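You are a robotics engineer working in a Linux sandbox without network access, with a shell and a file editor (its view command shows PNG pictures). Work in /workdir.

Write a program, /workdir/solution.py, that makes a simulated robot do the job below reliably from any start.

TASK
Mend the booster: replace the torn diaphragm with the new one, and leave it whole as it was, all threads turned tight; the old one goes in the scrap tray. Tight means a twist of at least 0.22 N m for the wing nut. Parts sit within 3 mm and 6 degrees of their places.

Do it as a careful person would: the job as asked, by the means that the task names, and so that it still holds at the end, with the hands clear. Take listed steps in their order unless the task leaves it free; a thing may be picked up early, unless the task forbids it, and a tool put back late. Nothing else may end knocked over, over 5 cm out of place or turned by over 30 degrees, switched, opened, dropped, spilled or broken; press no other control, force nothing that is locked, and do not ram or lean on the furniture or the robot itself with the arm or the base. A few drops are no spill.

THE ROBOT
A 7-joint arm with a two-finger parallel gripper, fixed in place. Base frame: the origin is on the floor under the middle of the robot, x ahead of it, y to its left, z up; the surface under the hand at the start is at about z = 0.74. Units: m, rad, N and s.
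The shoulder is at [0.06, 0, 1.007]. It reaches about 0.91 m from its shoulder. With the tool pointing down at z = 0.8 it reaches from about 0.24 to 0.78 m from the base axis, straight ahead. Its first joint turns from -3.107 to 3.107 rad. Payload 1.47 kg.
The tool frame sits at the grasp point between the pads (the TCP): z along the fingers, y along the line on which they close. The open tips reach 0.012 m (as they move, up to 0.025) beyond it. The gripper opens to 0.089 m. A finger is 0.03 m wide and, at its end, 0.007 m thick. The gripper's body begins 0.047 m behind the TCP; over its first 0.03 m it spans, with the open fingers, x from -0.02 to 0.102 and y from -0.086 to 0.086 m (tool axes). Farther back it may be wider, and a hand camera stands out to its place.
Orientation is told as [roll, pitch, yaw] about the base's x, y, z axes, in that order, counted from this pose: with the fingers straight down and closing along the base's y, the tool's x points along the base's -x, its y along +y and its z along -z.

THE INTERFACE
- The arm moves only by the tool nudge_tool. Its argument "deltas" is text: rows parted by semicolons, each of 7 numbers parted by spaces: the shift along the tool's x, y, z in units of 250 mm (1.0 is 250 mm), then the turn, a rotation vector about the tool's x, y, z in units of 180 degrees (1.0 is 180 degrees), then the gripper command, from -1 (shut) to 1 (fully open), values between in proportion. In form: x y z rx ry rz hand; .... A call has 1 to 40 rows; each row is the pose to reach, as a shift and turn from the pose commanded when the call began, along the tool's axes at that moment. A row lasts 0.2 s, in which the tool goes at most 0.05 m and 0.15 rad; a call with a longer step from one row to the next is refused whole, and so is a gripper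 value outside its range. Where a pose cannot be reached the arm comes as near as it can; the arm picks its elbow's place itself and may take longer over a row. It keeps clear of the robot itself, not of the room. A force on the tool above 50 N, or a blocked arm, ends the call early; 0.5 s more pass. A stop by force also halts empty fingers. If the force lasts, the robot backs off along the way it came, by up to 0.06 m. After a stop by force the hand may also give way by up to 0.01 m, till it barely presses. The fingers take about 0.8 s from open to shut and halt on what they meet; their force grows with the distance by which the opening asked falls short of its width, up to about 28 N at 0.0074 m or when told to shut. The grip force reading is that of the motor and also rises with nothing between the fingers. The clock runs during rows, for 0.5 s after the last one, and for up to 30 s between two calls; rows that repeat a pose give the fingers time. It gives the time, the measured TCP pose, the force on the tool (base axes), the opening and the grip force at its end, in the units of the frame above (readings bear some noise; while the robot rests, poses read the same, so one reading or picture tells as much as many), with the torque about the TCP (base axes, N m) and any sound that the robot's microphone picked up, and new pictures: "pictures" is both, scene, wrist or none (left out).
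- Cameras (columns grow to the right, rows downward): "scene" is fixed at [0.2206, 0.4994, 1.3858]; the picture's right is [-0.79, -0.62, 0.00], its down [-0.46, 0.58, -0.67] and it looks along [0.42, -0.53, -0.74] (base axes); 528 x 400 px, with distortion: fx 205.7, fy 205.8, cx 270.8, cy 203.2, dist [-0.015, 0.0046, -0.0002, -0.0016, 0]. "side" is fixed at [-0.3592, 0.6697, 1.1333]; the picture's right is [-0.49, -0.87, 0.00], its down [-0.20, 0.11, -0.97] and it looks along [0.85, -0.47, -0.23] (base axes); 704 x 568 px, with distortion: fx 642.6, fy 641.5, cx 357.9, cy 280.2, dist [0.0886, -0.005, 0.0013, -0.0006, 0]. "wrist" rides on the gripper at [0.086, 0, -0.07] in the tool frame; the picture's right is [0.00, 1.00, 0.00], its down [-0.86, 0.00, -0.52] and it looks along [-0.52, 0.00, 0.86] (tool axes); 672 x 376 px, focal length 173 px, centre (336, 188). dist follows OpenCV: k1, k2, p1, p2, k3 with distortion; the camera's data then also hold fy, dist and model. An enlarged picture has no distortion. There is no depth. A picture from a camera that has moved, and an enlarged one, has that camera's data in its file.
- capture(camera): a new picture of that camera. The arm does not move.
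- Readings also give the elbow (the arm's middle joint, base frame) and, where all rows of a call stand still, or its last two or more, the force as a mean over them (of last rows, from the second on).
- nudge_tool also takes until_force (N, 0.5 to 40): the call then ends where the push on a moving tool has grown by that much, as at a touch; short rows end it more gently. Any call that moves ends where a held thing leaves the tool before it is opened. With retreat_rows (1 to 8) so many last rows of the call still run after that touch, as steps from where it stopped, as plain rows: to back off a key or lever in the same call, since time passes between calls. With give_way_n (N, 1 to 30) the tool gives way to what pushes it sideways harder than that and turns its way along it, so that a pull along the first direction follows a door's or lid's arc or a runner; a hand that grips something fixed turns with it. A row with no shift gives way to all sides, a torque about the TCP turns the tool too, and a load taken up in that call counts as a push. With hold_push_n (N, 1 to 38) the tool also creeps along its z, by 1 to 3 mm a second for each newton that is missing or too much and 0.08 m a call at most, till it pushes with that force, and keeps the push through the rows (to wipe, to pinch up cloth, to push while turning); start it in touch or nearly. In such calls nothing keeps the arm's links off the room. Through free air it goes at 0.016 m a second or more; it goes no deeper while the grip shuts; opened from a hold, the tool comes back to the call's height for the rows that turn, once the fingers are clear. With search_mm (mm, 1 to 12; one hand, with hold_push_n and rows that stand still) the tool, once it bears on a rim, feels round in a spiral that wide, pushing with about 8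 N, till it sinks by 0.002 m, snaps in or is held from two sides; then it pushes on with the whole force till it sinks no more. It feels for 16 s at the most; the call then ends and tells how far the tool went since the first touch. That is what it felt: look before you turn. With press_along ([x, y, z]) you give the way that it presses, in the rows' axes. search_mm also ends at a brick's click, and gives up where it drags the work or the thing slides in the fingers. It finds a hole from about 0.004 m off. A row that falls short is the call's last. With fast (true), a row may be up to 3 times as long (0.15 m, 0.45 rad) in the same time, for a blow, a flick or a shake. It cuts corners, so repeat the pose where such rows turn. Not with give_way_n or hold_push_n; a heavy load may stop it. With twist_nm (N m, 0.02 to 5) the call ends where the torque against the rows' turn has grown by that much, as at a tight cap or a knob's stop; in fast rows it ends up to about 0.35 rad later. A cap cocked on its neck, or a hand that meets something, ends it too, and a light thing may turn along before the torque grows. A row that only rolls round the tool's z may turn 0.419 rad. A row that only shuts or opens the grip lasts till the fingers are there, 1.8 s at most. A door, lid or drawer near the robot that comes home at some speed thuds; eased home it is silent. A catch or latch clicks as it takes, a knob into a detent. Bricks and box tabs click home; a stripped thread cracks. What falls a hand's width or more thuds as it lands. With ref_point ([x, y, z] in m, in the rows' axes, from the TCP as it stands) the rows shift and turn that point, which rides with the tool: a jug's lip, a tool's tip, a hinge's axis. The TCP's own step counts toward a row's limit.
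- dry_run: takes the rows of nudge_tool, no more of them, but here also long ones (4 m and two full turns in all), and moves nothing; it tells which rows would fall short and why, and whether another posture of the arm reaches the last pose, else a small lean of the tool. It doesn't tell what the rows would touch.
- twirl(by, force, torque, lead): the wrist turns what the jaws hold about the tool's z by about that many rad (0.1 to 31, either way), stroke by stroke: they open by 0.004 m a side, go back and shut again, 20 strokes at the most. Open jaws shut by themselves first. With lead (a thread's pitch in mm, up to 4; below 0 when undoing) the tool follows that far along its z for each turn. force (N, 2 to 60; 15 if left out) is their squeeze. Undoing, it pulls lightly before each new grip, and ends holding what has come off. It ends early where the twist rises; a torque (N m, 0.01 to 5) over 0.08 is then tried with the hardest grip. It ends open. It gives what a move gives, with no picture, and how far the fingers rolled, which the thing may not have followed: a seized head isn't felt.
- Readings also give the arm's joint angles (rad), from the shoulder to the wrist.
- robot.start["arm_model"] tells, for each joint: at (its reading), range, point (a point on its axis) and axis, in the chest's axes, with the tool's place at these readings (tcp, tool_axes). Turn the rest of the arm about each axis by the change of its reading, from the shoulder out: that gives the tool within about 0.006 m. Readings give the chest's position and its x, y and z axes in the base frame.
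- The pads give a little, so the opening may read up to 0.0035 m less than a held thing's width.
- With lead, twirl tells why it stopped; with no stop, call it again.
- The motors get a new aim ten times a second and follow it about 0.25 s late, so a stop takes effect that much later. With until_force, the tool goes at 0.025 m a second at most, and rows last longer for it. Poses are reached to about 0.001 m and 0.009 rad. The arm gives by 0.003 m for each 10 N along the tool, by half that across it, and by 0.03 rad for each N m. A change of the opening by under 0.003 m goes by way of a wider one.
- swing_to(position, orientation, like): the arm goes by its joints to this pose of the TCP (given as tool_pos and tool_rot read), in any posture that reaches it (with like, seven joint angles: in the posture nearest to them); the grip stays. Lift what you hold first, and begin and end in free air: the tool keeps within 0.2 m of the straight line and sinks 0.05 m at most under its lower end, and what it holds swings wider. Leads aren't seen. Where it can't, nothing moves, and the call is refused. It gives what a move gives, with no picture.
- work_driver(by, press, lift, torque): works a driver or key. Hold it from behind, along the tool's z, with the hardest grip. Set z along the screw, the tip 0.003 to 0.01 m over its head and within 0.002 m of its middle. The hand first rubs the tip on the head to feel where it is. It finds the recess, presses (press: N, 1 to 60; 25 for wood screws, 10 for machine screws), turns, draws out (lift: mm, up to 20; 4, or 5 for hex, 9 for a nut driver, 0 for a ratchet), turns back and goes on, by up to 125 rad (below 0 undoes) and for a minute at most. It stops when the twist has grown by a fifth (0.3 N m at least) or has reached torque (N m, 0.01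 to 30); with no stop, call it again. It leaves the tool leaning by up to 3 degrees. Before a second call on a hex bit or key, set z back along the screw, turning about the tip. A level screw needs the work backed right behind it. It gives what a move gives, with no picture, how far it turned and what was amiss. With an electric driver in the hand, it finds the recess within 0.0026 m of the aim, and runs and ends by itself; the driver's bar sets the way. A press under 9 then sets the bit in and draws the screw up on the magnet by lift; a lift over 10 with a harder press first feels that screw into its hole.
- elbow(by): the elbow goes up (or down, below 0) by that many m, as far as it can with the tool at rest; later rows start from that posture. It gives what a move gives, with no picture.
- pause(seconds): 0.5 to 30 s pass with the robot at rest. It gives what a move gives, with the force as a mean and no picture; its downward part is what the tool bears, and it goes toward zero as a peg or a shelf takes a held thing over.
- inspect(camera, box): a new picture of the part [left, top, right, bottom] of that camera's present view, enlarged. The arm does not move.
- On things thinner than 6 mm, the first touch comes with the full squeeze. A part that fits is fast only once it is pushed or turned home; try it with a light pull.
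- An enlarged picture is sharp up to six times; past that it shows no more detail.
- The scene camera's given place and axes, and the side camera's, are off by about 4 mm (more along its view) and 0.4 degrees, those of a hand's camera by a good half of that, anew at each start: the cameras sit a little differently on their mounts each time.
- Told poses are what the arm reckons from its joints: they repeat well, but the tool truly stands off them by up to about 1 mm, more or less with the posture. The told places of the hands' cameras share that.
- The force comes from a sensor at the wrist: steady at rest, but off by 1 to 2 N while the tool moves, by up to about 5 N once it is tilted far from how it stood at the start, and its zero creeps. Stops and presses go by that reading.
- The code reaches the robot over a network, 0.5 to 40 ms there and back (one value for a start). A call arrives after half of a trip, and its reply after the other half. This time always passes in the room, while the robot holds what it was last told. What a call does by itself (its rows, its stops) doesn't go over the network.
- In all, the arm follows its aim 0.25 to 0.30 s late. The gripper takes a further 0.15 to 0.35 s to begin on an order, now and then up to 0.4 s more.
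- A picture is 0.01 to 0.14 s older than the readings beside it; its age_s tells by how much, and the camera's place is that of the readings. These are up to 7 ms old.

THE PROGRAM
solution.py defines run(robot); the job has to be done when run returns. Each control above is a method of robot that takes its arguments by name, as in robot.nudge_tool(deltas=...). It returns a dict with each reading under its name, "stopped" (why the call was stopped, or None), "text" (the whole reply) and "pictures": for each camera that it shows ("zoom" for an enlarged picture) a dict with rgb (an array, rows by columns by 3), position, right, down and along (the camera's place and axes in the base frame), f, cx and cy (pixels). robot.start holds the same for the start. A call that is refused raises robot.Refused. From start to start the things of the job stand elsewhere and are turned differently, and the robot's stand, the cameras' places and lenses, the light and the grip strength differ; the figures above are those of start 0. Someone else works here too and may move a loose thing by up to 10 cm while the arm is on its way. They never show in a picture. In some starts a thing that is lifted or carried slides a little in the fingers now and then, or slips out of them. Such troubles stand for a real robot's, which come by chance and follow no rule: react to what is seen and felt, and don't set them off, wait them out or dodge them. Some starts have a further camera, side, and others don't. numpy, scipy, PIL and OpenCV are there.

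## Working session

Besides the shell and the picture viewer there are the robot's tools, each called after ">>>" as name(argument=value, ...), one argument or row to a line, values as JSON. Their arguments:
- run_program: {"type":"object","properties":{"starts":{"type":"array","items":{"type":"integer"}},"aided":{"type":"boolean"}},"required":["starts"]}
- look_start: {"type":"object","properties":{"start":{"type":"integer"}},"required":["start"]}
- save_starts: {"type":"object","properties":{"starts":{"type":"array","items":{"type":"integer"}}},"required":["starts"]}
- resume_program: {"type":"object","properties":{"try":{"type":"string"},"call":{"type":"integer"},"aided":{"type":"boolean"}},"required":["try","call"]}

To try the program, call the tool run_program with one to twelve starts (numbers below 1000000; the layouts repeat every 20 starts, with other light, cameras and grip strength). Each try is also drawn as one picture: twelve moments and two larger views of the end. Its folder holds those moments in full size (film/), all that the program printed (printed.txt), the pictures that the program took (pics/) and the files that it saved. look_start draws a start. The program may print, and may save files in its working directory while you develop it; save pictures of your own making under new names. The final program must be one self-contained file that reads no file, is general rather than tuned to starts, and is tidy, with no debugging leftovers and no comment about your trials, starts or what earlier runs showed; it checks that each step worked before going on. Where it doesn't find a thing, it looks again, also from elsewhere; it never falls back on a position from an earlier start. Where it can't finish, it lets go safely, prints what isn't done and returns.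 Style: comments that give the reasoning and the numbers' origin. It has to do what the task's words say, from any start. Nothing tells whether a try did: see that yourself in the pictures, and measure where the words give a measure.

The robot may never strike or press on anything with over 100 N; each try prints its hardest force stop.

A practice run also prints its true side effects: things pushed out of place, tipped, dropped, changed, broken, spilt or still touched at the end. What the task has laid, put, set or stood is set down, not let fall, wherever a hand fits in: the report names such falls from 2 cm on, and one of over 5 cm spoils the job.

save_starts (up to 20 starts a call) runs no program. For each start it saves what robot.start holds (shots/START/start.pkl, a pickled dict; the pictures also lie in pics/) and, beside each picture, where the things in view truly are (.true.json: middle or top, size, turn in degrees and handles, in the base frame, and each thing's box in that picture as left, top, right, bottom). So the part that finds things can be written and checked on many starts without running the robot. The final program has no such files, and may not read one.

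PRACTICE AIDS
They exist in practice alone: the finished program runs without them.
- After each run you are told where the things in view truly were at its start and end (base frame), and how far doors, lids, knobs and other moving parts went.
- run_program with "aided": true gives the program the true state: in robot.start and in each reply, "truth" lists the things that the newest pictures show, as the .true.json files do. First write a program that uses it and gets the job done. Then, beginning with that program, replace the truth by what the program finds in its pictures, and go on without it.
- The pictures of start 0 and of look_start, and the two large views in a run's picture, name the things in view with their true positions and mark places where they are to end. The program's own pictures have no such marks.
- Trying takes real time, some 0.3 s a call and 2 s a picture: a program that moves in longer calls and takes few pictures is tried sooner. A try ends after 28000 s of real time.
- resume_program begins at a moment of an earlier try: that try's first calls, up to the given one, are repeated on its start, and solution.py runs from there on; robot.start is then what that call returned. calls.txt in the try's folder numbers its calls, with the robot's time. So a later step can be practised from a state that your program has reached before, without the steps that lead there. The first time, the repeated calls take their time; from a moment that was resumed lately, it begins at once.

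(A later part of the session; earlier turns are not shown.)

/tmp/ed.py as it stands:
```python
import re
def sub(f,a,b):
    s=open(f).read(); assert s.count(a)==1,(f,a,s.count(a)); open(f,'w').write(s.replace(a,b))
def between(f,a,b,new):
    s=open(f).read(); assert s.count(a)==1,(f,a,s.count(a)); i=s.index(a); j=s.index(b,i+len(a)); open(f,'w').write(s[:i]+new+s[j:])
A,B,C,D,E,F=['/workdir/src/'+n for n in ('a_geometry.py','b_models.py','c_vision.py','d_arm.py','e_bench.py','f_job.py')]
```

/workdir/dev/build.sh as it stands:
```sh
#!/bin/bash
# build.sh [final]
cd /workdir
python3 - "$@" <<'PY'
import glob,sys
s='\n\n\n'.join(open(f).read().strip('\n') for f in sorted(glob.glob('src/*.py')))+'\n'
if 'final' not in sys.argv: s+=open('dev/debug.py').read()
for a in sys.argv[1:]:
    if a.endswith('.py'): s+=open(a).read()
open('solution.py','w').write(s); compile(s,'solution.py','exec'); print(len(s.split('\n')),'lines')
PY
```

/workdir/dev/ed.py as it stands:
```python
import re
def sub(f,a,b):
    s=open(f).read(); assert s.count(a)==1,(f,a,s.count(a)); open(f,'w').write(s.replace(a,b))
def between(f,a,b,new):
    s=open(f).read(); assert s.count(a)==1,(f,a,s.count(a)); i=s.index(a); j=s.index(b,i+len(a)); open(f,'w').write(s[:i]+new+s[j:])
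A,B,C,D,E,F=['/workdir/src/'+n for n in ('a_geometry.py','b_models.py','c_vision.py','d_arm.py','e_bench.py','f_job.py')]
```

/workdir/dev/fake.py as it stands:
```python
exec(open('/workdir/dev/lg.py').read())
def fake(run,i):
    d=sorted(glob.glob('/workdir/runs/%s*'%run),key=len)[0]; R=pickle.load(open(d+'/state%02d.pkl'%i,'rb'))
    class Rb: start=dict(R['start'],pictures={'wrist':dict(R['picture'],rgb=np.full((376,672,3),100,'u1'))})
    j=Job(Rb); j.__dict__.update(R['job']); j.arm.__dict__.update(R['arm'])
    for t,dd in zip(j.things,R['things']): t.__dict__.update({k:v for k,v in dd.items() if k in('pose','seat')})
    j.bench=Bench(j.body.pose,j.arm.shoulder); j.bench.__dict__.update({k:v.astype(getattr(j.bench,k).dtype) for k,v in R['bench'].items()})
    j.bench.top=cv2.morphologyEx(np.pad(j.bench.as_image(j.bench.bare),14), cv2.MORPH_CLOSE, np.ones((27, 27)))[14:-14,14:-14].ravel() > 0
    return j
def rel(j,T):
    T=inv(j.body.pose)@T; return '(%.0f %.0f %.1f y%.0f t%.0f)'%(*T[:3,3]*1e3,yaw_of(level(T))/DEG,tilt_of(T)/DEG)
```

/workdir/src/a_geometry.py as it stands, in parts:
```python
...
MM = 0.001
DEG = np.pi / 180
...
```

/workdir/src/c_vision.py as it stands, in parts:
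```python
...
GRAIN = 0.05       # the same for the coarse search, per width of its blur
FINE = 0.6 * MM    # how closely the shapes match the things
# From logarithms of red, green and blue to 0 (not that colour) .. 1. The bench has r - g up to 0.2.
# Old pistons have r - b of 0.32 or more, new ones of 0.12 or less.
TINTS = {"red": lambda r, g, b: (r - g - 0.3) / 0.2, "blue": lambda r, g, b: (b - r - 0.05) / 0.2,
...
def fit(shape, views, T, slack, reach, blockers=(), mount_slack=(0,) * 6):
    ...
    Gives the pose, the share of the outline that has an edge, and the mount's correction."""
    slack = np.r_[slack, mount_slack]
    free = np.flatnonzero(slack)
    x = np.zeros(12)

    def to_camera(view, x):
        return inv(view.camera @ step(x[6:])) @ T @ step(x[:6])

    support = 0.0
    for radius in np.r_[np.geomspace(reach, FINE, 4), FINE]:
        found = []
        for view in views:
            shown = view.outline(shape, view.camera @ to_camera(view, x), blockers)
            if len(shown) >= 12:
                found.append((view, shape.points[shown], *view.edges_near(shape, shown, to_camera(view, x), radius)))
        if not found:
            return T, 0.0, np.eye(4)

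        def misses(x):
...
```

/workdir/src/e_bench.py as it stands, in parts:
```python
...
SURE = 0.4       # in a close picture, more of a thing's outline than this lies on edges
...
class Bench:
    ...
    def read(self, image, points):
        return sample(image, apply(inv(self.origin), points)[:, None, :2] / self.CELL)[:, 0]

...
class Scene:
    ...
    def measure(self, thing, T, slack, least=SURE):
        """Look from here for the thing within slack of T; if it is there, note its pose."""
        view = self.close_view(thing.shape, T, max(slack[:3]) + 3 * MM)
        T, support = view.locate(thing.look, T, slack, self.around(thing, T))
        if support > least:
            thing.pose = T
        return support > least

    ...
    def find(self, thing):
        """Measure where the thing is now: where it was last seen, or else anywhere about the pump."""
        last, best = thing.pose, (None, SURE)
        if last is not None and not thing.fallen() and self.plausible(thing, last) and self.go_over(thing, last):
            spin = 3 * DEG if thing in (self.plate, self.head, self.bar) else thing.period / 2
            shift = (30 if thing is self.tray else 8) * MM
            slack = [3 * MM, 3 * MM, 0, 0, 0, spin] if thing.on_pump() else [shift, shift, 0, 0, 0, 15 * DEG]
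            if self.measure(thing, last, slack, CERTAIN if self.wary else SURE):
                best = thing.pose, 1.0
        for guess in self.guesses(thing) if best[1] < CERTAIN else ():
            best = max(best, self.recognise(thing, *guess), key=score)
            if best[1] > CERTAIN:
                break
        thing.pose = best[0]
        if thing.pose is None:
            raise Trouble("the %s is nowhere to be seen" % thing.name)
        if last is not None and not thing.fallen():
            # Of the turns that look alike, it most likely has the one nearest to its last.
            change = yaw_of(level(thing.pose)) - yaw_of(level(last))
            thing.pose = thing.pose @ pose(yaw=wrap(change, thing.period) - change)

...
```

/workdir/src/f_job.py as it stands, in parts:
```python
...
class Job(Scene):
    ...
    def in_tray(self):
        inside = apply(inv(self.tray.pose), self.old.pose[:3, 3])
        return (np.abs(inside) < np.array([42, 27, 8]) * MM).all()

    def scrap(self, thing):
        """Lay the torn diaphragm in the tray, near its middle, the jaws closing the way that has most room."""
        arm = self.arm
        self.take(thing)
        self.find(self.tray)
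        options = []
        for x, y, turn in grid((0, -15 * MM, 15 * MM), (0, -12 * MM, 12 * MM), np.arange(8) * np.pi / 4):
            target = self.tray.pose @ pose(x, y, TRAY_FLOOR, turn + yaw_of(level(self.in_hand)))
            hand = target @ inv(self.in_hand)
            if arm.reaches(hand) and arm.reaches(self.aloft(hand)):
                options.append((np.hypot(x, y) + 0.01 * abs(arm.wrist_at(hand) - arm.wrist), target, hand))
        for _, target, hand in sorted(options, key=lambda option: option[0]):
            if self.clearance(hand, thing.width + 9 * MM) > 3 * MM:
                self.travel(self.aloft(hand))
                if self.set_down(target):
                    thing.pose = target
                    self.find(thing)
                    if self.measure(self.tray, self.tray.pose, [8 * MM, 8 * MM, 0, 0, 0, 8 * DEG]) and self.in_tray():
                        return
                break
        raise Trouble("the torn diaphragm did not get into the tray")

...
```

View /workdir/v/a.png

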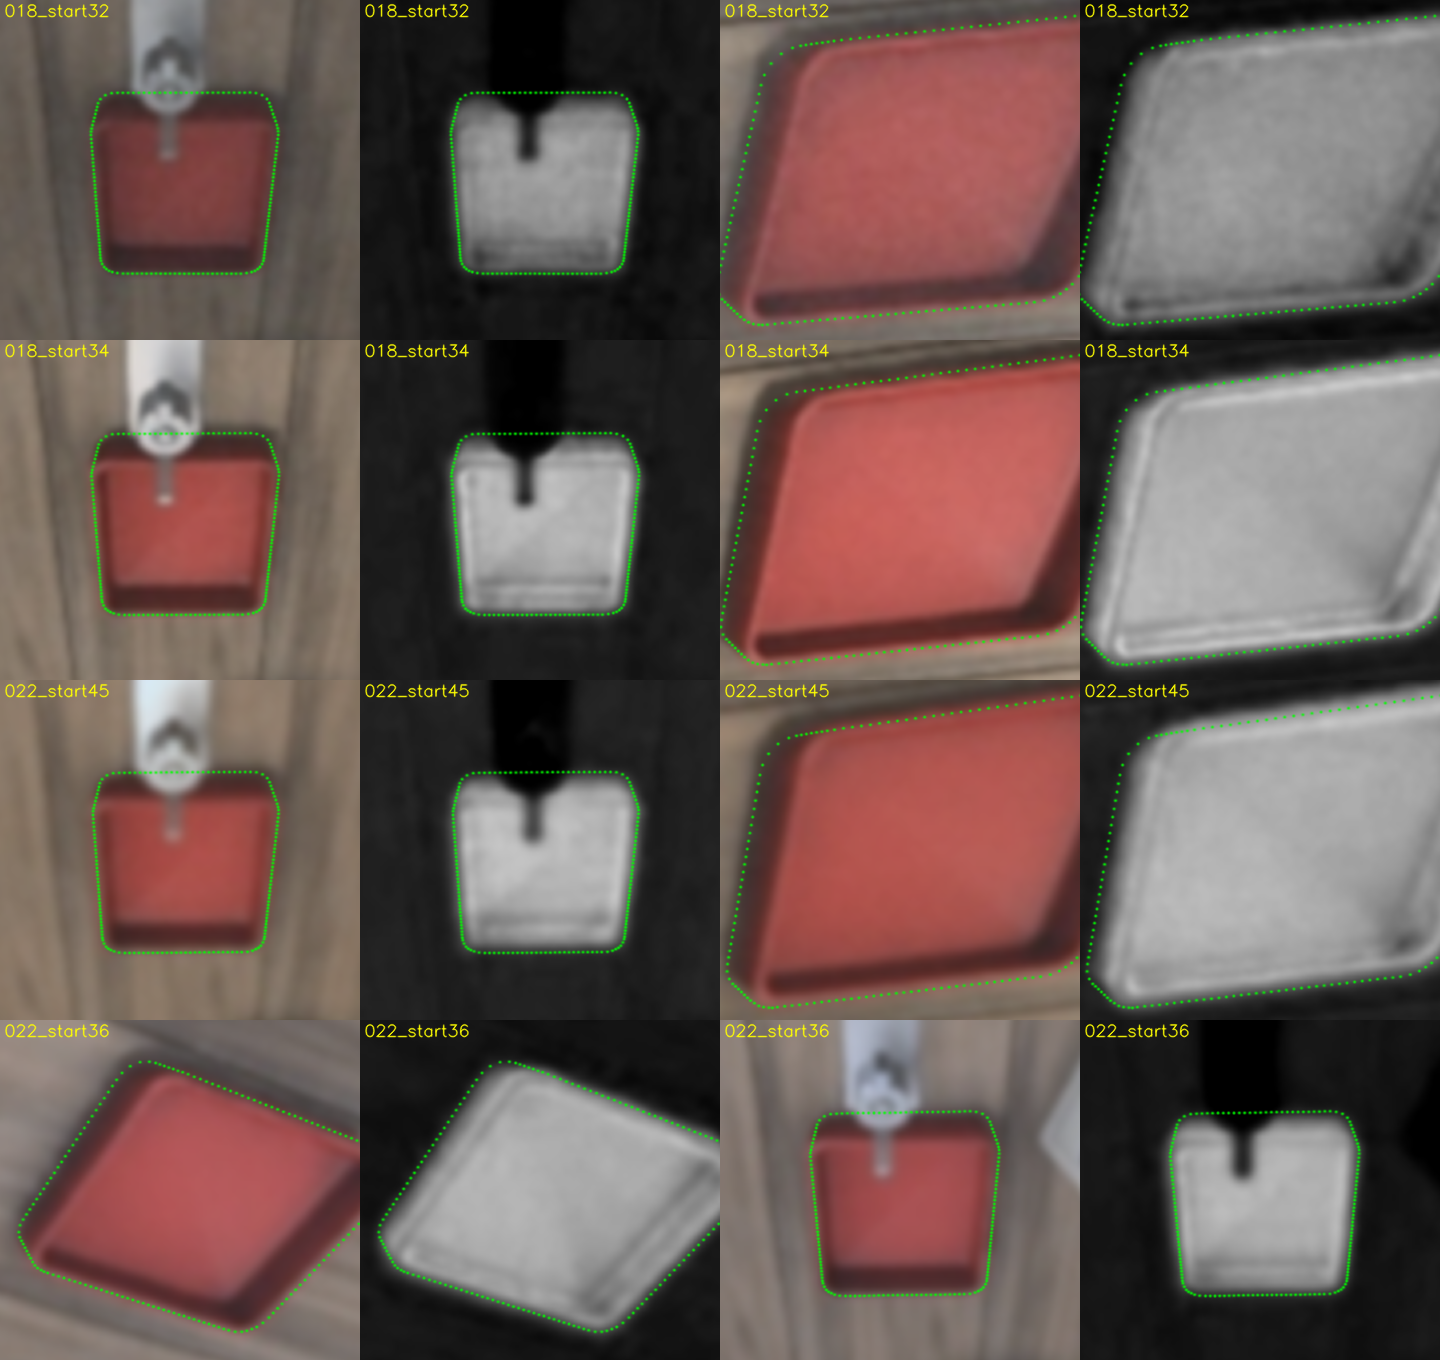

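```bash
cd /workdir; export OMP_NUM_THREADS=1; cat > /tmp/e.py <<'EOF'
exec(open('/workdir/dev/ed.py').read())
sub(C, '''FINE = 0.6 * MM    # how closely the shapes match the things
''', '''FINE = 0.6 * MM    # how closely the shapes match the things
ROUGH = 10 * MM    # the same where only the paint is followed, which fades on a thing's dark side
''')
sub(C, '''    support = 0.0
    for radius in np.r_[np.geomspace(reach, FINE, 4), FINE]:
''', '''    support = 0.0
    for radius in [ROUGH] * 4 if shape.paint else np.r_[np.geomspace(reach, FINE, 4), FINE]:
''')
EOF
python3 /tmp/e.py; (python3 /tmp/t.py 0 > /tmp/o0 & python3 /tmp/t.py 1 > /tmp/o1; wait); cat /tmp/o0 /tmp/o1 | cut -d'|' -f1,2
```

```text
018_start24 | old 0 new 0.3 q0.83 [1.   0.98 0.  ] bad 0.69@11 [1.   0.97 0.  ] 1s 
018_start26 | old 1 new 1.0 q0.87 [1. 1. 0.] bad 0.71@9 [1. 1. 0.] 1s 
018_start28 | old 3 new 2.2 q0.94 [1.   0.95 0.  ] bad 0.65@11 [1.   0.98 0.  ] 1s 
018_start30 | old 30 new 1.2 q0.87 [0.99 0.96 0.  ] bad 0.74@9 [1. 1. 0.] 1s 
018_start32 | old 2 new 1.3 q0.75 [0.9  0.92 0.  ] bad 0.63@13 [0.77 0.67 0.  ] 2s 
018_start34 | old 5 new 1.3 q0.92 [1.   0.99 0.  ] bad 0.69@9 [1. 1. 0.] 2s 
022_start25 | old 2 new 4.2 q0.85 [0.99 0.93 0.  ] bad 0.76@8 [1.   0.97 0.  ] 2s 
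022_start36 | old 2 new 5.3 q0.80 [0.   0.97 0.99] bad 0.34@17 [0.   0.97 0.97] 1s 
022_start38 | old 1 new 0.6 q0.84 [1. 1. 0.] bad 0.47@22 [0.98 1.   0.  ] 1s 
022_start40 | old 1 new 0.2 q0.79 [0.   0.98 0.96] bad 0.74@11 [0.   0.87 1.  ] 2s 
022_start42 | old 1 new 1.1 q0.87 [0. 1. 1.] bad 0.36@16 [0.   0.97 1.  ] 2s 
022_start44 | old 1 new 0.6 q0.86 [1.   0.99 0.  ] bad 0.76@8 [1. 1. 0.] 2s 
018_start25 | old 2 new 0.7 q0.83 [1.   0.99 0.  ] bad 0.77@9 [1.   0.97 0.  ] 1s 
018_start27 | old 3 new 3.9 q0.87 [0.   0.95 1.  ] bad 0.75@9 [0. 1. 1.] 1s 
018_start29 | old 1 new 0.7 q0.89 [1.   0.99 0.  ] bad 0.35@17 [0.96 0.99 0.  ] 1s 
018_start31 | old 1 new 2.2 q0.75 [0.   0.96 0.98] bad 0.72@9 [0.   0.84 0.94] 2s 
018_start33 | old 2 new 1.1 q0.85 [0.98 0.98 0.  ] bad 0.67@13 [0.98 0.95 0.  ] 1s 
018_start35 | old 4 new 1.5 q0.87 [0.   0.97 1.  ] bad 0.73@9 [0.   0.96 1.  ] 2s 
022_start27 | old 1 new 2.7 q0.89 [0.   0.97 1.  ] bad 0.76@8 [0. 1. 1.] 2s 
022_start37 | old 2 new 4.6 q0.89 [0.   0.71 1.  ] bad 0.57@7 [0.   0.67 1.  ] 1s 
022_start39 | old 2 new 0.7 q0.87 [0.59 0.82 0.9 ] bad 0.54@23 [0.58 0.67 0.65] 2s 
022_start41 | old 3 new 2.2 q0.83 [0.   0.99 0.95] bad 0.67@9 [0.   0.98 0.98] 2s 
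022_start43 | old 1 new 0.8 q0.84 [1.   0.97 0.  ] bad 0.74@9 [1.   0.99 0.  ] 2s 
022_start45 | old 5 new 5.2 q0.81 [1.   0.98 0.  ] bad 0.59@13 [1. 1. 0.] 2s 
```

```bash
cd /workdir; cat > /tmp/e.py <<'EOF'
exec(open('/workdir/dev/ed.py').read())
sub(F, '''                    if self.measure(self.tray, self.tray.pose, [8 * MM, 8 * MM, 0, 0, 0, 8 * DEG]) and self.in_tray():
''', '''                    self.find(self.tray)
                    if self.in_tray():
''')
sub(E, 'CERTAIN if self.wary else SURE):', 'CERTAIN if self.wary or thing is self.tray else SURE):')
EOF
python3 /tmp/e.py; python3 dev/resume.py 022_start27 11
```

```text
1841 lines
resume 022_start27 call 316
```

>>> resume_program(
  try="022_start27",
  call=316,
  aided=true,
)

```text
start 27: the program ran to its end; ended at 1012 s after 238 calls; force stops 0; side effects: none; picture: runs/023_start27/film.png
truly, at the start (base frame, m): diaphragm middle [0.439, 0.258, 0.749], turned -125.0 degrees; valve plate middle [0.364, 0.364, 0.837], turned -45.0 degrees; pump head middle [0.364, 0.364, 0.86], turned -45.0 degrees; clamp bar middle [0.364, 0.364, 0.881], turned -45.0 degrees; wing nut middle [0.339, 0.39, 0.897], turned -45.0 degrees; wing nut middle [0.39, 0.339, 0.897], turned -45.0 degrees; torn diaphragm middle [0.364, 0.364, 0.821], turned -45.0 degrees; scrap top [0.541, 0.202, 0.744], turned -45.0 degrees; scrap tray middle [0.541, 0.202, 0.752], turned -45.0 degrees; red plug middle [0.613, -0.054, 0.746], turned 45.0 degrees
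truly, at the end (base frame, m): diaphragm middle [0.364, 0.365, 0.821], turned 75.0 degrees; valve plate middle [0.365, 0.365, 0.837], turned -45.0 degrees; pump head middle [0.364, 0.365, 0.86], turned -45.0 degrees; clamp bar middle [0.365, 0.364, 0.881], turned -46.0 degrees; wing nut middle [0.339, 0.39, 0.897], turned 67.0 degrees; wing nut middle [0.39, 0.339, 0.897], turned 71.0 degrees; torn diaphragm middle [0.54, 0.203, 0.753], turned 90.0 degrees; scrap top [0.541, 0.202, 0.744], turned -45.0 degrees; scrap tray middle [0.541, 0.202, 0.752], turned -45.0 degrees; leaflet middle [0.597, 0.409, 0.873], turned -43.0 degrees
Could not screw on the first wing nut: the first wing nut is no longer where it was
The booster is mended.
cpu 15
```

```bash
cd /workdir; head -70 runs/023_start27/log.txt | cut -c1-200
```

```text
   0.0 c316 == step 11
   0.0 c316 screw_on first wing nut
   0.0 c316   find first wing nut
 604.5 c318       locate v62 NUT (-58.5 -99.0 0.0 y-1.0 t0.0) q0.63 moved [0.28 0.27 0.   0.   0.   0.12]
 604.5 c318   pick_up first wing nut
 604.5 c318     best_grasp first wing nut ->  [ 0.    0.   27.46  0.    0.    0.  ] w34 True
 609.2 c321     settle (-58.5 -99.0 54.3 y-1.0 t0.0) ->  (-58.3 -98.8 54.7 y-1.2 t0.2) F[-1.1 -0.3  0.2] Tz0.00 w34.3 j7 -1.23 el -0.01
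 609.2 c322       locate v63 NUT (-54.5 -102.2 0.0 y-0.7 t0.0) q0.10 moved [ 3.98 -3.15  0.    0.    0.    0.3 ]
 609.2 c322 >> Could not screw on the first wing nut: the first wing nut is no longer where it was
 609.2 c322 let_go 
 612.6 c324 screw_on first wing nut
 612.6 c324   find first wing nut
 615.4 c327       locate v64 NUT (-66.6 -109.6 0.0 y-10.1 t0.0) q0.11 moved [ -7.91 -10.7    0.     0.     0.    -9.05]
 615.4 c328         locate v65 NUT (-60.0 -72.2 0.0 y-2.8 t0.0) q0.17 moved [ 17.9   20.03   0.     0.     0.   -47.88]
 615.4 c328         locate v65 NUT (-55.4 -76.2 21.3 y-45.0 t180.0) q0.15 moved [ 18.33  13.92   0.     0.     0.   -72.14]
 615.4 c328         locate v65 NUT (-64.8 -69.1 7.9 y28.7 t92.0) q0.13 moved [10.69 16.88  0.    0.    0.   55.61]
 615.4 c328         locate v65 NUT (-47.9 -109.3 7.9 y160.4 t92.0) q0.11 moved [   7.9   -7.4    0.    -0.    -0.  -136.7]
 615.4 c328         locate v65 NUT (-65.0 -74.0 11.3 y43.4 t116.0) q0.14 moved [12.81 13.96  0.    0.    0.   88.35]
 615.4 c328         locate v65 NUT (-52.2 -63.3 12.1 y-19.9 t11.4) q0.24 moved [  7.33   9.24  12.07   7.61  -8.5  -17.06]
 615.4 c328     recognise first wing nut (-58.5 -99.0 0.0 y45.1 t0.0)   ->  (-52.2 -63.3 12.1 y-19.9 t11.4) q0.00
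 615.4 c329       locate v66 NUT (-135.3 -90.0 0.0 y4.0 t0.0) q0.65 moved [-0.86  0.87  0.    0.    0.    4.01]
 615.4 c329       locate v66 NUT (-43.2 -63.6 0.0 y22.3 t0.0) q0.37 moved [ 1.64 -0.26  0.    0.    0.    7.3 ]
 615.4 c329       locate v66 NUT (-61.6 -62.6 0.0 y25.7 t0.0) q0.36 moved [-2.74  1.9   0.    0.    0.   10.71]
 615.4 c329       locate v66 NUT (80.4 -209.8 0.0 y24.7 t0.0) q0.40 moved [-2.03  1.04  0.    0.    0.    9.68]
 615.4 c329       locate v66 NUT (-85.9 -70.2 0.0 y-0.1 t0.0) q0.27 moved [ 2.45  1.65  0.    0.    0.   -0.06]
 625.4 c331         locate v67 NUT (-135.1 -90.0 0.0 y3.0 t0.0) q0.66 moved [ 0.21 -0.06  0.    0.    0.   -0.97]
 625.4 c331     recognise first wing nut (-135.3 -90.0 0.0 y4.0 t0.0)   ->  (-135.1 -90.0 0.0 y3.0 t0.0) q0.66
 625.4 c331   pick_up first wing nut
 625.4 c331     best_grasp first wing nut ->  [ 0.    0.   27.46  0.    0.    0.  ] w34 True
 630.0 c334     settle (-135.1 -90.0 54.3 y3.0 t0.0) ->  (-134.6 -89.6 53.8 y3.0 t0.2) F[-1.3  0.   0. ] Tz-0.01 w34.3 j7 -1.04 el -0.03
 630.0 c335       locate v68 NUT (-134.7 -90.1 0.0 y2.8 t0.0) q0.70 moved [ 0.39 -0.11  0.    0.    0.   -0.21]
 631.9 c336     glide 0.7669 -> True (-134.8 -89.3 26.9 y3.0 t0.2) F[-0.8 -0.4  0.1] Tz0.00 w34.3 j7 -0.97 el -0.04
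 633.6 c337     shut_on first wing nut ->  (-134.8 -89.4 26.9 y3.0 t0.2) F[-1.  -0.2  0.1] Tz-0.01 w14.7 j7 -0.97 el -0.04
 634.6 c338     glide 0.7769 -> True (-135.0 -89.3 37.0 y3.0 t0.1) F[-0.8 -0.2 -0.3] Tz-0.01 w14.7 j7 -1.00 el -0.04
 634.6 c338   insert first wing nut 158.8000 152.1000
 639.3 c341         locate v69 NUT (-35.6 -0.1 183.5 y9.2 t0.1) q0.81 moved [-0.67 -0.21  1.04 -0.    0.05  0.06]
 639.3 c341     check_hold  ->  [ -0.7   -0.21 -25.82   0.11   0.17  -0.08] truth [0.338, 0.39, 0.934] y145.0 t0 [0.338, 0.251, 0.751] y-42.0 t0
 641.5 c342     settle (-35.4 0.4 192.6 y9.5 t0.2) ->  (-35.3 0.1 192.2 y9.3 t0.2) F[-0.7 -0.1 -0.1] Tz0.01 w14.7 j7 -1.53 el -0.01
 641.5 c343         locate v70 NUT (-36.0 -0.2 166.5 y9.2 t0.1) q0.78 moved [-0.17  0.01  0.17 -0.    0.05 -0.04]
 641.5 c343     check_hold  ->  [ -0.87  -0.19 -25.65   0.11   0.22  -0.12] truth [0.338, 0.39, 0.917] y145.0 t0 [0.338, 0.251, 0.751] y-42.0 t0
 645.3 c344     touch_down 0.9239 -> False (-34.9 0.0 178.7 y9.3 t0.3) F[-1.3 -1.6 -1.5] Tz0.01 w14.7 j7 -1.52 el -0.01
 647.1 c345     touch_down 0.9172 -> True (-34.9 0.0 178.7 y9.3 t0.3) F[-0.9 -0.4 -0.2] Tz-0.01 w14.7 j7 -1.52 el -0.01
 659.7 c349   turn_nut first wing nut -3.1416 ->  (-36.2 -0.1 178.3 y-170.6 t0.1) F[-4.  -1.9  0.9] Tz0.00 w14.7 j7 1.60 el -0.01
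 661.7 c351   holds_to_thread  -> True (-36.1 -0.0 178.3 y-170.5 t0.2) F[-4.2 -1.   0.1] Tz-0.01 w14.7 j7 1.60 el -0.01
 668.5 c353   turn_nut first wing nut -3.1416 ->  (-36.7 -0.1 177.8 y-170.6 t0.1) F[-3.5 -0.3  0.1] Tz0.03 w14.7 j7 1.60 el -0.01
 675.1 c355   turn_nut first wing nut -3.1416 ->  (-36.4 -0.1 177.3 y-170.5 t0.3) F[-3.7 -0.8  0.2] Tz0.03 w14.7 j7 1.60 el -0.01
 681.9 c357   turn_nut first wing nut -3.1416 ->  (-36.0 0.0 176.9 y-170.5 t0.1) F[-3.6 -0.8  0.5] Tz0.02 w14.7 j7 1.60 el -0.01
 688.6 c359   turn_nut first wing nut -3.1416 ->  (-36.0 -0.3 176.5 y-170.8 t0.2) F[-1.8  1.3  0. ] Tz0.00 w14.7 j7 1.60 el -0.01
 695.2 c361   turn_nut first wing nut -3.1416 ->  (-36.5 -0.2 175.9 y-170.7 t0.2) F[-4.2 -0.8  0.6] Tz0.03 w14.7 j7 1.61 el -0.01
 702.2 c363   turn_nut first wing nut -3.1416 ->  (-36.5 -0.3 175.3 y-170.6 t0.1) F[-4.2 -0.7  0.8] Tz0.03 w14.7 j7 1.60 el -0.01
 708.8 c365   turn_nut first wing nut -3.1416 ->  (-36.4 -0.2 174.9 y-170.6 t0.2) F[-4.1 -0.9  0.6] Tz0.04 w14.7 j7 1.60 el -0.01
 715.4 c367   turn_nut first wing nut -3.1416 ->  (-36.5 -0.1 174.5 y-170.8 t0.3) F[-3.6 -0.7  0.5] Tz0.03 w14.7 j7 1.61 el -0.01
 722.8 c369   turn_nut first wing nut -3.1416 ->  (-36.3 -0.3 173.7 y-170.6 t0.3) F[-3.6 -1.2  0.5] Tz0.02 w14.7 j7 1.60 el -0.01
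 729.6 c371   turn_nut first wing nut -3.1416 ->  (-36.7 -0.2 173.4 y-170.8 t0.2) F[-4.2 -0.2  0.7] Tz0.03 w14.7 j7 1.61 el -0.01
 732.4 c373 == step 12
 732.4 c373 screw_on second wing nut
 732.4 c373   find second wing nut
 735.6 c375       locate v71 NUT (61.7 -99.0 0.0 y-176.2 t0.0) q0.69 moved [0.02 0.   0.   0.   0.   0.02]
 735.6 c375   pick_up second wing nut
 735.6 c375     best_grasp second wing nut ->  [ 0.    0.   27.46  0.    0.    0.  ] w34 True
 740.8 c378     settle (61.7 -99.0 54.3 y-176.2 t0.0) ->  (61.6 -99.1 53.4 y-176.2 t0.2) F[-0.9 -0.3  0.5] Tz0.00 w34.3 j7 1.46 el -0.00
 740.8 c379       locate v72 NUT (60.9 -98.8 0.0 y-176.4 t0.0) q0.69 moved [ 0.81 -0.31  0.    0.    0.   -0.25]
 742.7 c380     glide 0.7669 -> True (62.6 -99.0 27.4 y-176.2 t0.3) F[-0.7 -0.1  0.5] Tz0.00 w34.3 j7 1.49 el -0.01
 744.5 c381     shut_on second wing nut ->  (62.5 -99.2 26.5 y-176.2 t0.3) F[-0.8 -0.2  0.5] Tz0.00 w14.7 j7 1.50 el -0.01
 745.5 c382     glide 0.7769 -> True (62.4 -99.3 36.9 y-176.2 t0.3) F[-0.9 -0.4  0.3] Tz-0.01 w14.7 j7 1.48 el -0.01
 745.5 c382   insert second wing nut 158.8000 152.1000
 753.4 c386         locate v73 NUT (35.5 0.3 183.8 y-10.7 t2.0) q0.76 moved [ -0.82  -0.09   1.57  -2.12   0.15 -11.27]
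 753.4 c386     check_hold  ->  [  0.6   -0.58 -24.9   -1.88   0.24 -11.47] truth [0.339, 0.39, 0.897] y145.0 t0 [0.389, 0.34, 0.934] y125.0 t0
 755.6 c387     settle (35.2 -0.2 191.7 y0.8 t1.9) ->  (35.5 -0.4 191.4 y0.8 t2.1) F[-0.8 -0.2  0.2] Tz0.00 w14.7 j7 -1.56 el -0.00
 755.6 c388         locate v74 NUT (36.7 -0.1 166.1 y-10.6 t0.3) q0.75 moved [ 0.35  0.01 -0.36  0.   -0.14  0.04]
```

```bash
cd /workdir; dev/build.sh
```

```text
1828 lines
```

>>> run_program(
  starts=[46,47,48,49,50,51,52,53,54,55,56,57],
  aided=true,
)

```text
start 46: the program ran to its end; ended at 1030 s after 543 calls; force stops 0; side effects: none; picture: runs/024_start46/film.png
truly, at the start (base frame, m): diaphragm middle [0.36, 0.49, 0.749], turned 108.0 degrees; valve plate middle [0.435, 0.294, 0.837], turned -45.0 degrees; pump head middle [0.435, 0.294, 0.86], turned -45.0 degrees; clamp bar middle [0.435, 0.294, 0.881], turned -45.0 degrees; wing nut middle [0.409, 0.319, 0.897], turned -45.0 degrees; wing nut middle [0.46, 0.268, 0.897], turned -45.0 degrees; torn diaphragm middle [0.435, 0.294, 0.821], turned -45.0 degrees; scrap top [0.612, 0.131, 0.744], turned -45.0 degrees
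truly, at the end (base frame, m): diaphragm middle [0.435, 0.294, 0.821], turned -45.0 degrees; valve plate middle [0.435, 0.294, 0.837], turned -45.0 degrees; pump head middle [0.434, 0.294, 0.86], turned -45.0 degrees; clamp bar middle [0.435, 0.293, 0.881], turned -45.0 degrees; wing nut middle [0.409, 0.319, 0.897], turned 55.0 degrees; wing nut middle [0.46, 0.268, 0.897], turned 83.0 degrees; torn diaphragm middle [0.611, 0.131, 0.753], turned -90.0 degrees; scrap top [0.612, 0.131, 0.744], turned -45.0 degrees; scrap tray middle [0.612, 0.131, 0.752], turned -45.0 degrees
Could not screw on the second wing nut: the second wing nut is no longer where it was
The booster is mended.
cpu 76

start 47: the program ran to its end; ended at 960 s after 523 calls; force stops 0; side effects: none; picture: runs/024_start47/film.png
truly, at the start (base frame, m): diaphragm middle [0.439, 0.258, 0.749], turned -125.0 degrees; valve plate middle [0.364, 0.364, 0.837], turned -45.0 degrees; pump head middle [0.364, 0.364, 0.86], turned -45.0 degrees; clamp bar middle [0.364, 0.364, 0.881], turned -45.0 degrees; wing nut middle [0.339, 0.39, 0.897], turned -45.0 degrees; wing nut middle [0.39, 0.339, 0.897], turned -45.0 degrees; torn diaphragm middle [0.364, 0.364, 0.821], turned -45.0 degrees; scrap top [0.541, 0.202, 0.744], turned -45.0 degrees
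truly, at the end (base frame, m): diaphragm middle [0.365, 0.364, 0.821], turned 75.0 degrees; valve plate middle [0.364, 0.365, 0.837], turned -45.0 degrees; pump head middle [0.364, 0.365, 0.86], turned -45.0 degrees; clamp bar middle [0.364, 0.364, 0.881], turned -45.0 degrees; wing nut middle [0.339, 0.39, 0.897], turned 70.0 degrees; wing nut middle [0.39, 0.339, 0.897], turned 79.0 degrees; torn diaphragm middle [0.541, 0.203, 0.753], turned 89.0 degrees; scrap top [0.541, 0.202, 0.744], turned -45.0 degrees; scrap tray middle [0.541, 0.202, 0.752], turned -45.0 degrees; leaflet middle [0.597, 0.409, 0.873], turned -43.0 degrees
The booster is mended.
cpu 50

start 48: the program ran to its end; ended at 958 s after 518 calls; force stops 0; side effects: none; picture: runs/024_start48/film.png
truly, at the start (base frame, m): diaphragm middle [0.452, 0.228, 0.749], turned -46.0 degrees; valve plate middle [0.541, 0.329, 0.837], turned -45.0 degrees; pump head middle [0.541, 0.329, 0.86], turned -45.0 degrees; clamp bar middle [0.541, 0.329, 0.881], turned -45.0 degrees; wing nut middle [0.515, 0.354, 0.897], turned -45.0 degrees; wing nut middle [0.566, 0.303, 0.897], turned -45.0 degrees; torn diaphragm middle [0.541, 0.329, 0.821], turned -45.0 degrees; scrap top [0.718, 0.166, 0.744], turned -45.0 degrees
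truly, at the end (base frame, m): diaphragm middle [0.541, 0.329, 0.821], turned -45.0 degrees; valve plate middle [0.541, 0.329, 0.837], turned -45.0 degrees; pump head middle [0.541, 0.329, 0.86], turned -45.0 degrees; clamp bar middle [0.541, 0.329, 0.881], turned -45.0 degrees; wing nut middle [0.515, 0.354, 0.897], turned 50.0 degrees; wing nut middle [0.566, 0.303, 0.897], turned 74.0 degrees; torn diaphragm middle [0.717, 0.166, 0.753], turned 0.0 degrees; scrap top [0.718, 0.166, 0.744], turned -45.0 degrees; scrap tray middle [0.718, 0.166, 0.752], turned -45.0 degrees
The booster is mended.
cpu 50

start 49: the program ran to its end; ended at 1052 s after 566 calls; force stops 0; side effects: none; picture: runs/024_start49/film.png
truly, at the start (base frame, m): diaphragm middle [0.346, 0.274, 0.749], turned 4.0 degrees; valve plate middle [0.435, 0.364, 0.837], turned -45.0 degrees; pump head middle [0.435, 0.364, 0.86], turned -45.0 degrees; clamp bar middle [0.435, 0.364, 0.881], turned -45.0 degrees; wing nut middle [0.409, 0.39, 0.897], turned -45.0 degrees; wing nut middle [0.46, 0.339, 0.897], turned -45.0 degrees; torn diaphragm middle [0.435, 0.364, 0.821], turned -45.0 degrees; scrap top [0.612, 0.202, 0.744], turned -45.0 degrees
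truly, at the end (base frame, m): diaphragm middle [0.435, 0.364, 0.821], turned -166.0 degrees; valve plate middle [0.436, 0.364, 0.837], turned -45.0 degrees; pump head middle [0.435, 0.364, 0.86], turned -45.0 degrees; clamp bar middle [0.436, 0.364, 0.881], turned -45.0 degrees; wing nut middle [0.409, 0.39, 0.897], turned 47.0 degrees; wing nut middle [0.46, 0.339, 0.897], turned 79.0 degrees; torn diaphragm middle [0.612, 0.201, 0.753], turned 3.0 degrees; scrap top [0.612, 0.202, 0.744], turned -45.0 degrees; scrap tray middle [0.612, 0.202, 0.752], turned -45.0 degrees
Could not put on the valve plate: the valve plate is no longer where it was
The booster is mended.
cpu 60

start 50: the program ran to its end; ended at 988 s after 536 calls; force stops 0; side effects: none; picture: runs/024_start50/film.png
truly, at the start (base frame, m): diaphragm middle [0.471, 0.556, 0.749], turned 54.0 degrees; valve plate middle [0.541, 0.4, 0.837], turned -45.0 degrees; pump head middle [0.541, 0.4, 0.86], turned -45.0 degrees; clamp bar middle [0.541, 0.4, 0.881], turned -45.0 degrees; wing nut middle [0.515, 0.425, 0.897], turned -45.0 degrees; wing nut middle [0.566, 0.374, 0.897], turned -45.0 degrees; torn diaphragm middle [0.541, 0.4, 0.821], turned -45.0 degrees; scrap top [0.718, 0.237, 0.744], turned -45.0 degrees
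truly, at the end (base frame, m): diaphragm middle [0.541, 0.4, 0.821], turned 76.0 degrees; valve plate middle [0.541, 0.4, 0.837], turned -45.0 degrees; pump head middle [0.541, 0.4, 0.86], turned -45.0 degrees; clamp bar middle [0.541, 0.4, 0.881], turned -46.0 degrees; wing nut middle [0.515, 0.425, 0.897], turned 58.0 degrees; wing nut middle [0.566, 0.374, 0.897], turned 79.0 degrees; torn diaphragm middle [0.716, 0.238, 0.753], turned 0.0 degrees; scrap top [0.718, 0.237, 0.744], turned -45.0 degrees; scrap tray middle [0.718, 0.237, 0.752], turned -45.0 degrees
Could not put on the clamp bar: the part slipped out of the fingers
The booster is mended.
cpu 51

start 51: the program ran to its end; ended at 1000 s after 555 calls; force stops 0; side effects: none; picture: runs/024_start51/film.png
truly, at the start (base frame, m): diaphragm middle [0.243, 0.331, 0.749], turned -17.0 degrees; valve plate middle [0.364, 0.364, 0.837], turned -45.0 degrees; pump head middle [0.364, 0.364, 0.86], turned -45.0 degrees; clamp bar middle [0.364, 0.364, 0.881], turned -45.0 degrees; wing nut middle [0.339, 0.39, 0.897], turned -45.0 degrees; wing nut middle [0.39, 0.339, 0.897], turned -45.0 degrees; torn diaphragm middle [0.364, 0.364, 0.821], turned -45.0 degrees; scrap top [0.541, 0.202, 0.744], turned -45.0 degrees; scrap tray middle [0.541, 0.202, 0.752], turned -45.0 degrees
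truly, at the end (base frame, m): diaphragm middle [0.365, 0.365, 0.821], turned -46.0 degrees; valve plate middle [0.365, 0.365, 0.837], turned -45.0 degrees; pump head middle [0.364, 0.364, 0.86], turned -45.0 degrees; clamp bar middle [0.364, 0.363, 0.881], turned -45.0 degrees; wing nut middle [0.339, 0.39, 0.897], turned 64.0 degrees; wing nut middle [0.39, 0.339, 0.897], turned 86.0 degrees; torn diaphragm middle [0.541, 0.203, 0.753], turned 90.0 degrees; scrap top [0.541, 0.202, 0.744], turned -45.0 degrees; leaflet middle [0.53, 0.491, 0.873], turned -48.0 degrees; scrap tray middle [0.541, 0.202, 0.752], turned -45.0 degrees
The booster is mended.
cpu 52

start 52: the program ran to its end; ended at 983 s after 522 calls; force stops 0; side effects: none; picture: runs/024_start52/film.png
truly, at the start (base frame, m): diaphragm middle [0.405, 0.365, 0.749], turned -54.0 degrees; valve plate middle [0.541, 0.4, 0.837], turned -45.0 degrees; pump head middle [0.541, 0.4, 0.86], turned -45.0 degrees; clamp bar middle [0.541, 0.4, 0.881], turned -45.0 degrees; wing nut middle [0.515, 0.425, 0.897], turned -45.0 degrees; wing nut middle [0.566, 0.374, 0.897], turned -45.0 degrees; torn diaphragm middle [0.541, 0.4, 0.821], turned -45.0 degrees; scrap top [0.718, 0.237, 0.744], turned -45.0 degrees
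truly, at the end (base frame, m): diaphragm middle [0.541, 0.4, 0.821], turned -45.0 degrees; valve plate middle [0.542, 0.399, 0.837], turned -45.0 degrees; pump head middle [0.541, 0.4, 0.86], turned -45.0 degrees; clamp bar middle [0.541, 0.4, 0.881], turned -45.0 degrees; wing nut middle [0.515, 0.425, 0.897], turned 39.0 degrees; wing nut middle [0.566, 0.374, 0.897], turned 80.0 degrees; torn diaphragm middle [0.718, 0.237, 0.753], turned 0.0 degrees; scrap top [0.718, 0.237, 0.744], turned -45.0 degrees; scrap tray middle [0.718, 0.237, 0.752], turned -45.0 degrees
The booster is mended.
cpu 49

start 53: the program ran to its end; ended at 1050 s after 555 calls; force stops 0; side effects: none; picture: runs/024_start53/film.png
truly, at the start (base frame, m): diaphragm middle [0.677, -0.102, 0.749], turned -157.0 degrees; valve plate middle [0.665, 0.0, 0.837], turned -90.0 degrees; pump head middle [0.665, 0.0, 0.86], turned -90.0 degrees; clamp bar middle [0.665, 0.0, 0.881], turned -90.0 degrees; wing nut middle [0.665, 0.036, 0.897], turned -90.0 degrees; wing nut middle [0.665, -0.036, 0.897], turned -90.0 degrees; torn diaphragm middle [0.665, 0.0, 0.821], turned -90.0 degrees; scrap top [0.675, -0.24, 0.744], turned -90.0 degrees
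truly, at the end (base frame, m): diaphragm middle [0.666, 0.0, 0.821], turned 29.0 degrees; valve plate middle [0.666, 0.0, 0.837], turned -90.0 degrees; pump head middle [0.665, 0.0, 0.86], turned -90.0 degrees; clamp bar middle [0.665, 0.0, 0.881], turned -90.0 degrees; wing nut middle [0.665, 0.036, 0.897], turned 19.0 degrees; wing nut middle [0.665, -0.036, 0.897], turned 37.0 degrees; torn diaphragm middle [0.675, -0.239, 0.753], turned -43.0 degrees; scrap top [0.675, -0.24, 0.744], turned -90.0 degrees; leaflet middle [0.852, 0.073, 0.873], turned -92.0 degrees; scrap tray middle [0.675, -0.24, 0.752], turned -90.0 degrees
Could not screw on the first wing nut: the first wing nut is no longer where it was
The booster is mended.
cpu 61

start 54: the program ran to its end; ended at 992 s after 535 calls; force stops 0; side effects: none; picture: runs/024_start54/film.png
truly, at the start (base frame, m): diaphragm middle [0.356, 0.287, 0.749], turned 29.0 degrees; valve plate middle [0.47, 0.329, 0.837], turned -45.0 degrees; pump head middle [0.47, 0.329, 0.86], turned -45.0 degrees; clamp bar middle [0.47, 0.329, 0.881], turned -45.0 degrees; wing nut middle [0.445, 0.354, 0.897], turned -45.0 degrees; wing nut middle [0.496, 0.303, 0.897], turned -45.0 degrees; torn diaphragm middle [0.47, 0.329, 0.821], turned -45.0 degrees; scrap top [0.647, 0.166, 0.744], turned -45.0 degrees; leaflet middle [0.561, 0.535, 0.873], turned -36.0 degrees
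truly, at the end (base frame, m): diaphragm middle [0.47, 0.329, 0.821], turned -166.0 degrees; valve plate middle [0.47, 0.329, 0.837], turned -45.0 degrees; pump head middle [0.47, 0.329, 0.86], turned -45.0 degrees; clamp bar middle [0.47, 0.329, 0.881], turned -45.0 degrees; wing nut middle [0.445, 0.354, 0.897], turned 60.0 degrees; wing nut middle [0.496, 0.303, 0.897], turned 72.0 degrees; torn diaphragm middle [0.646, 0.167, 0.753], turned -45.0 degrees; scrap top [0.647, 0.166, 0.744], turned -45.0 degrees; leaflet middle [0.561, 0.535, 0.873], turned -36.0 degrees; scrap tray middle [0.647, 0.166, 0.752], turned -45.0 degrees
Could not put on the pump head: the pump head is no longer where it was
The booster is mended.
cpu 59

start 55: the program ran to its end; ended at 995 s after 536 calls; force stops 0; side effects: none; picture: runs/024_start55/film.png
truly, at the start (base frame, m): diaphragm middle [0.575, 0.428, 0.749], turned 105.0 degrees; valve plate middle [0.435, 0.435, 0.837], turned -45.0 degrees; pump head middle [0.435, 0.435, 0.86], turned -45.0 degrees; clamp bar middle [0.435, 0.435, 0.881], turned -45.0 degrees; wing nut middle [0.409, 0.46, 0.897], turned -45.0 degrees; wing nut middle [0.46, 0.41, 0.897], turned -45.0 degrees; torn diaphragm middle [0.435, 0.435, 0.821], turned -45.0 degrees; scrap top [0.612, 0.272, 0.744], turned -45.0 degrees; scrap tray middle [0.612, 0.272, 0.752], turned -45.0 degrees
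truly, at the end (base frame, m): diaphragm middle [0.435, 0.435, 0.821], turned 75.0 degrees; valve plate middle [0.435, 0.436, 0.837], turned -45.0 degrees; pump head middle [0.435, 0.435, 0.86], turned -45.0 degrees; clamp bar middle [0.435, 0.436, 0.881], turned -45.0 degrees; wing nut middle [0.409, 0.46, 0.897], turned 63.0 degrees; wing nut middle [0.46, 0.41, 0.897], turned 86.0 degrees; torn diaphragm middle [0.611, 0.272, 0.753], turned 178.0 degrees; scrap top [0.612, 0.272, 0.744], turned -45.0 degrees; scrap tray middle [0.612, 0.272, 0.752], turned -45.0 degrees
The booster is mended.
cpu 52

start 56: the program ran to its end; ended at 1022 s after 554 calls; force stops 0; side effects: none; picture: runs/024_start56/film.png
truly, at the start (base frame, m): diaphragm middle [0.578, 0.42, 0.749], turned -88.0 degrees; valve plate middle [0.615, 0.2, 0.837], turned -90.0 degrees; pump head middle [0.615, 0.2, 0.86], turned -90.0 degrees; clamp bar middle [0.615, 0.2, 0.881], turned -90.0 degrees; wing nut middle [0.615, 0.236, 0.897], turned -90.0 degrees; wing nut middle [0.615, 0.164, 0.897], turned -90.0 degrees; torn diaphragm middle [0.615, 0.2, 0.821], turned -90.0 degrees; scrap top [0.625, -0.04, 0.744], turned -90.0 degrees
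truly, at the end (base frame, m): diaphragm middle [0.616, 0.2, 0.821], turned -90.0 degrees; valve plate middle [0.616, 0.2, 0.837], turned -90.0 degrees; pump head middle [0.615, 0.2, 0.86], turned -90.0 degrees; clamp bar middle [0.616, 0.2, 0.881], turned -90.0 degrees; wing nut middle [0.615, 0.236, 0.897], turned -146.0 degrees; wing nut middle [0.615, 0.164, 0.897], turned 56.0 degrees; torn diaphragm middle [0.625, -0.04, 0.753], turned 133.0 degrees; scrap top [0.625, -0.04, 0.744], turned -90.0 degrees; scrap tray middle [0.625, -0.04, 0.752], turned -90.0 degrees; leaflet middle [0.856, 0.179, 0.873], turned -107.0 degrees
Could not screw on the second wing nut: the second wing nut is no longer where it was
The booster is mended.
cpu 64

start 57: the program ran to its end; ended at 941 s after 519 calls; force stops 0; side effects: none; picture: runs/024_start57/film.png
truly, at the start (base frame, m): diaphragm middle [0.588, 0.432, 0.749], turned 154.0 degrees; valve plate middle [0.465, 0.35, 0.837], turned -90.0 degrees; pump head middle [0.465, 0.35, 0.86], turned -90.0 degrees; clamp bar middle [0.465, 0.35, 0.881], turned -90.0 degrees; wing nut middle [0.465, 0.386, 0.897], turned -90.0 degrees; wing nut middle [0.465, 0.314, 0.897], turned -90.0 degrees; torn diaphragm middle [0.465, 0.35, 0.821], turned -90.0 degrees; scrap top [0.475, 0.11, 0.744], turned -90.0 degrees; scrap tray middle [0.475, 0.11, 0.752], turned -90.0 degrees
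truly, at the end (base frame, m): diaphragm middle [0.465, 0.35, 0.821], turned 150.0 degrees; valve plate middle [0.464, 0.35, 0.837], turned -90.0 degrees; pump head middle [0.464, 0.35, 0.86], turned -90.0 degrees; clamp bar middle [0.464, 0.349, 0.881], turned -90.0 degrees; wing nut middle [0.465, 0.386, 0.897], turned -124.0 degrees; wing nut middle [0.465, 0.314, 0.897], turned -101.0 degrees; torn diaphragm middle [0.476, 0.109, 0.753], turned -45.0 degrees; scrap top [0.475, 0.11, 0.744], turned -90.0 degrees; scrap tray middle [0.475, 0.11, 0.752], turned -90.0 degrees
The booster is mended.
cpu 52
```

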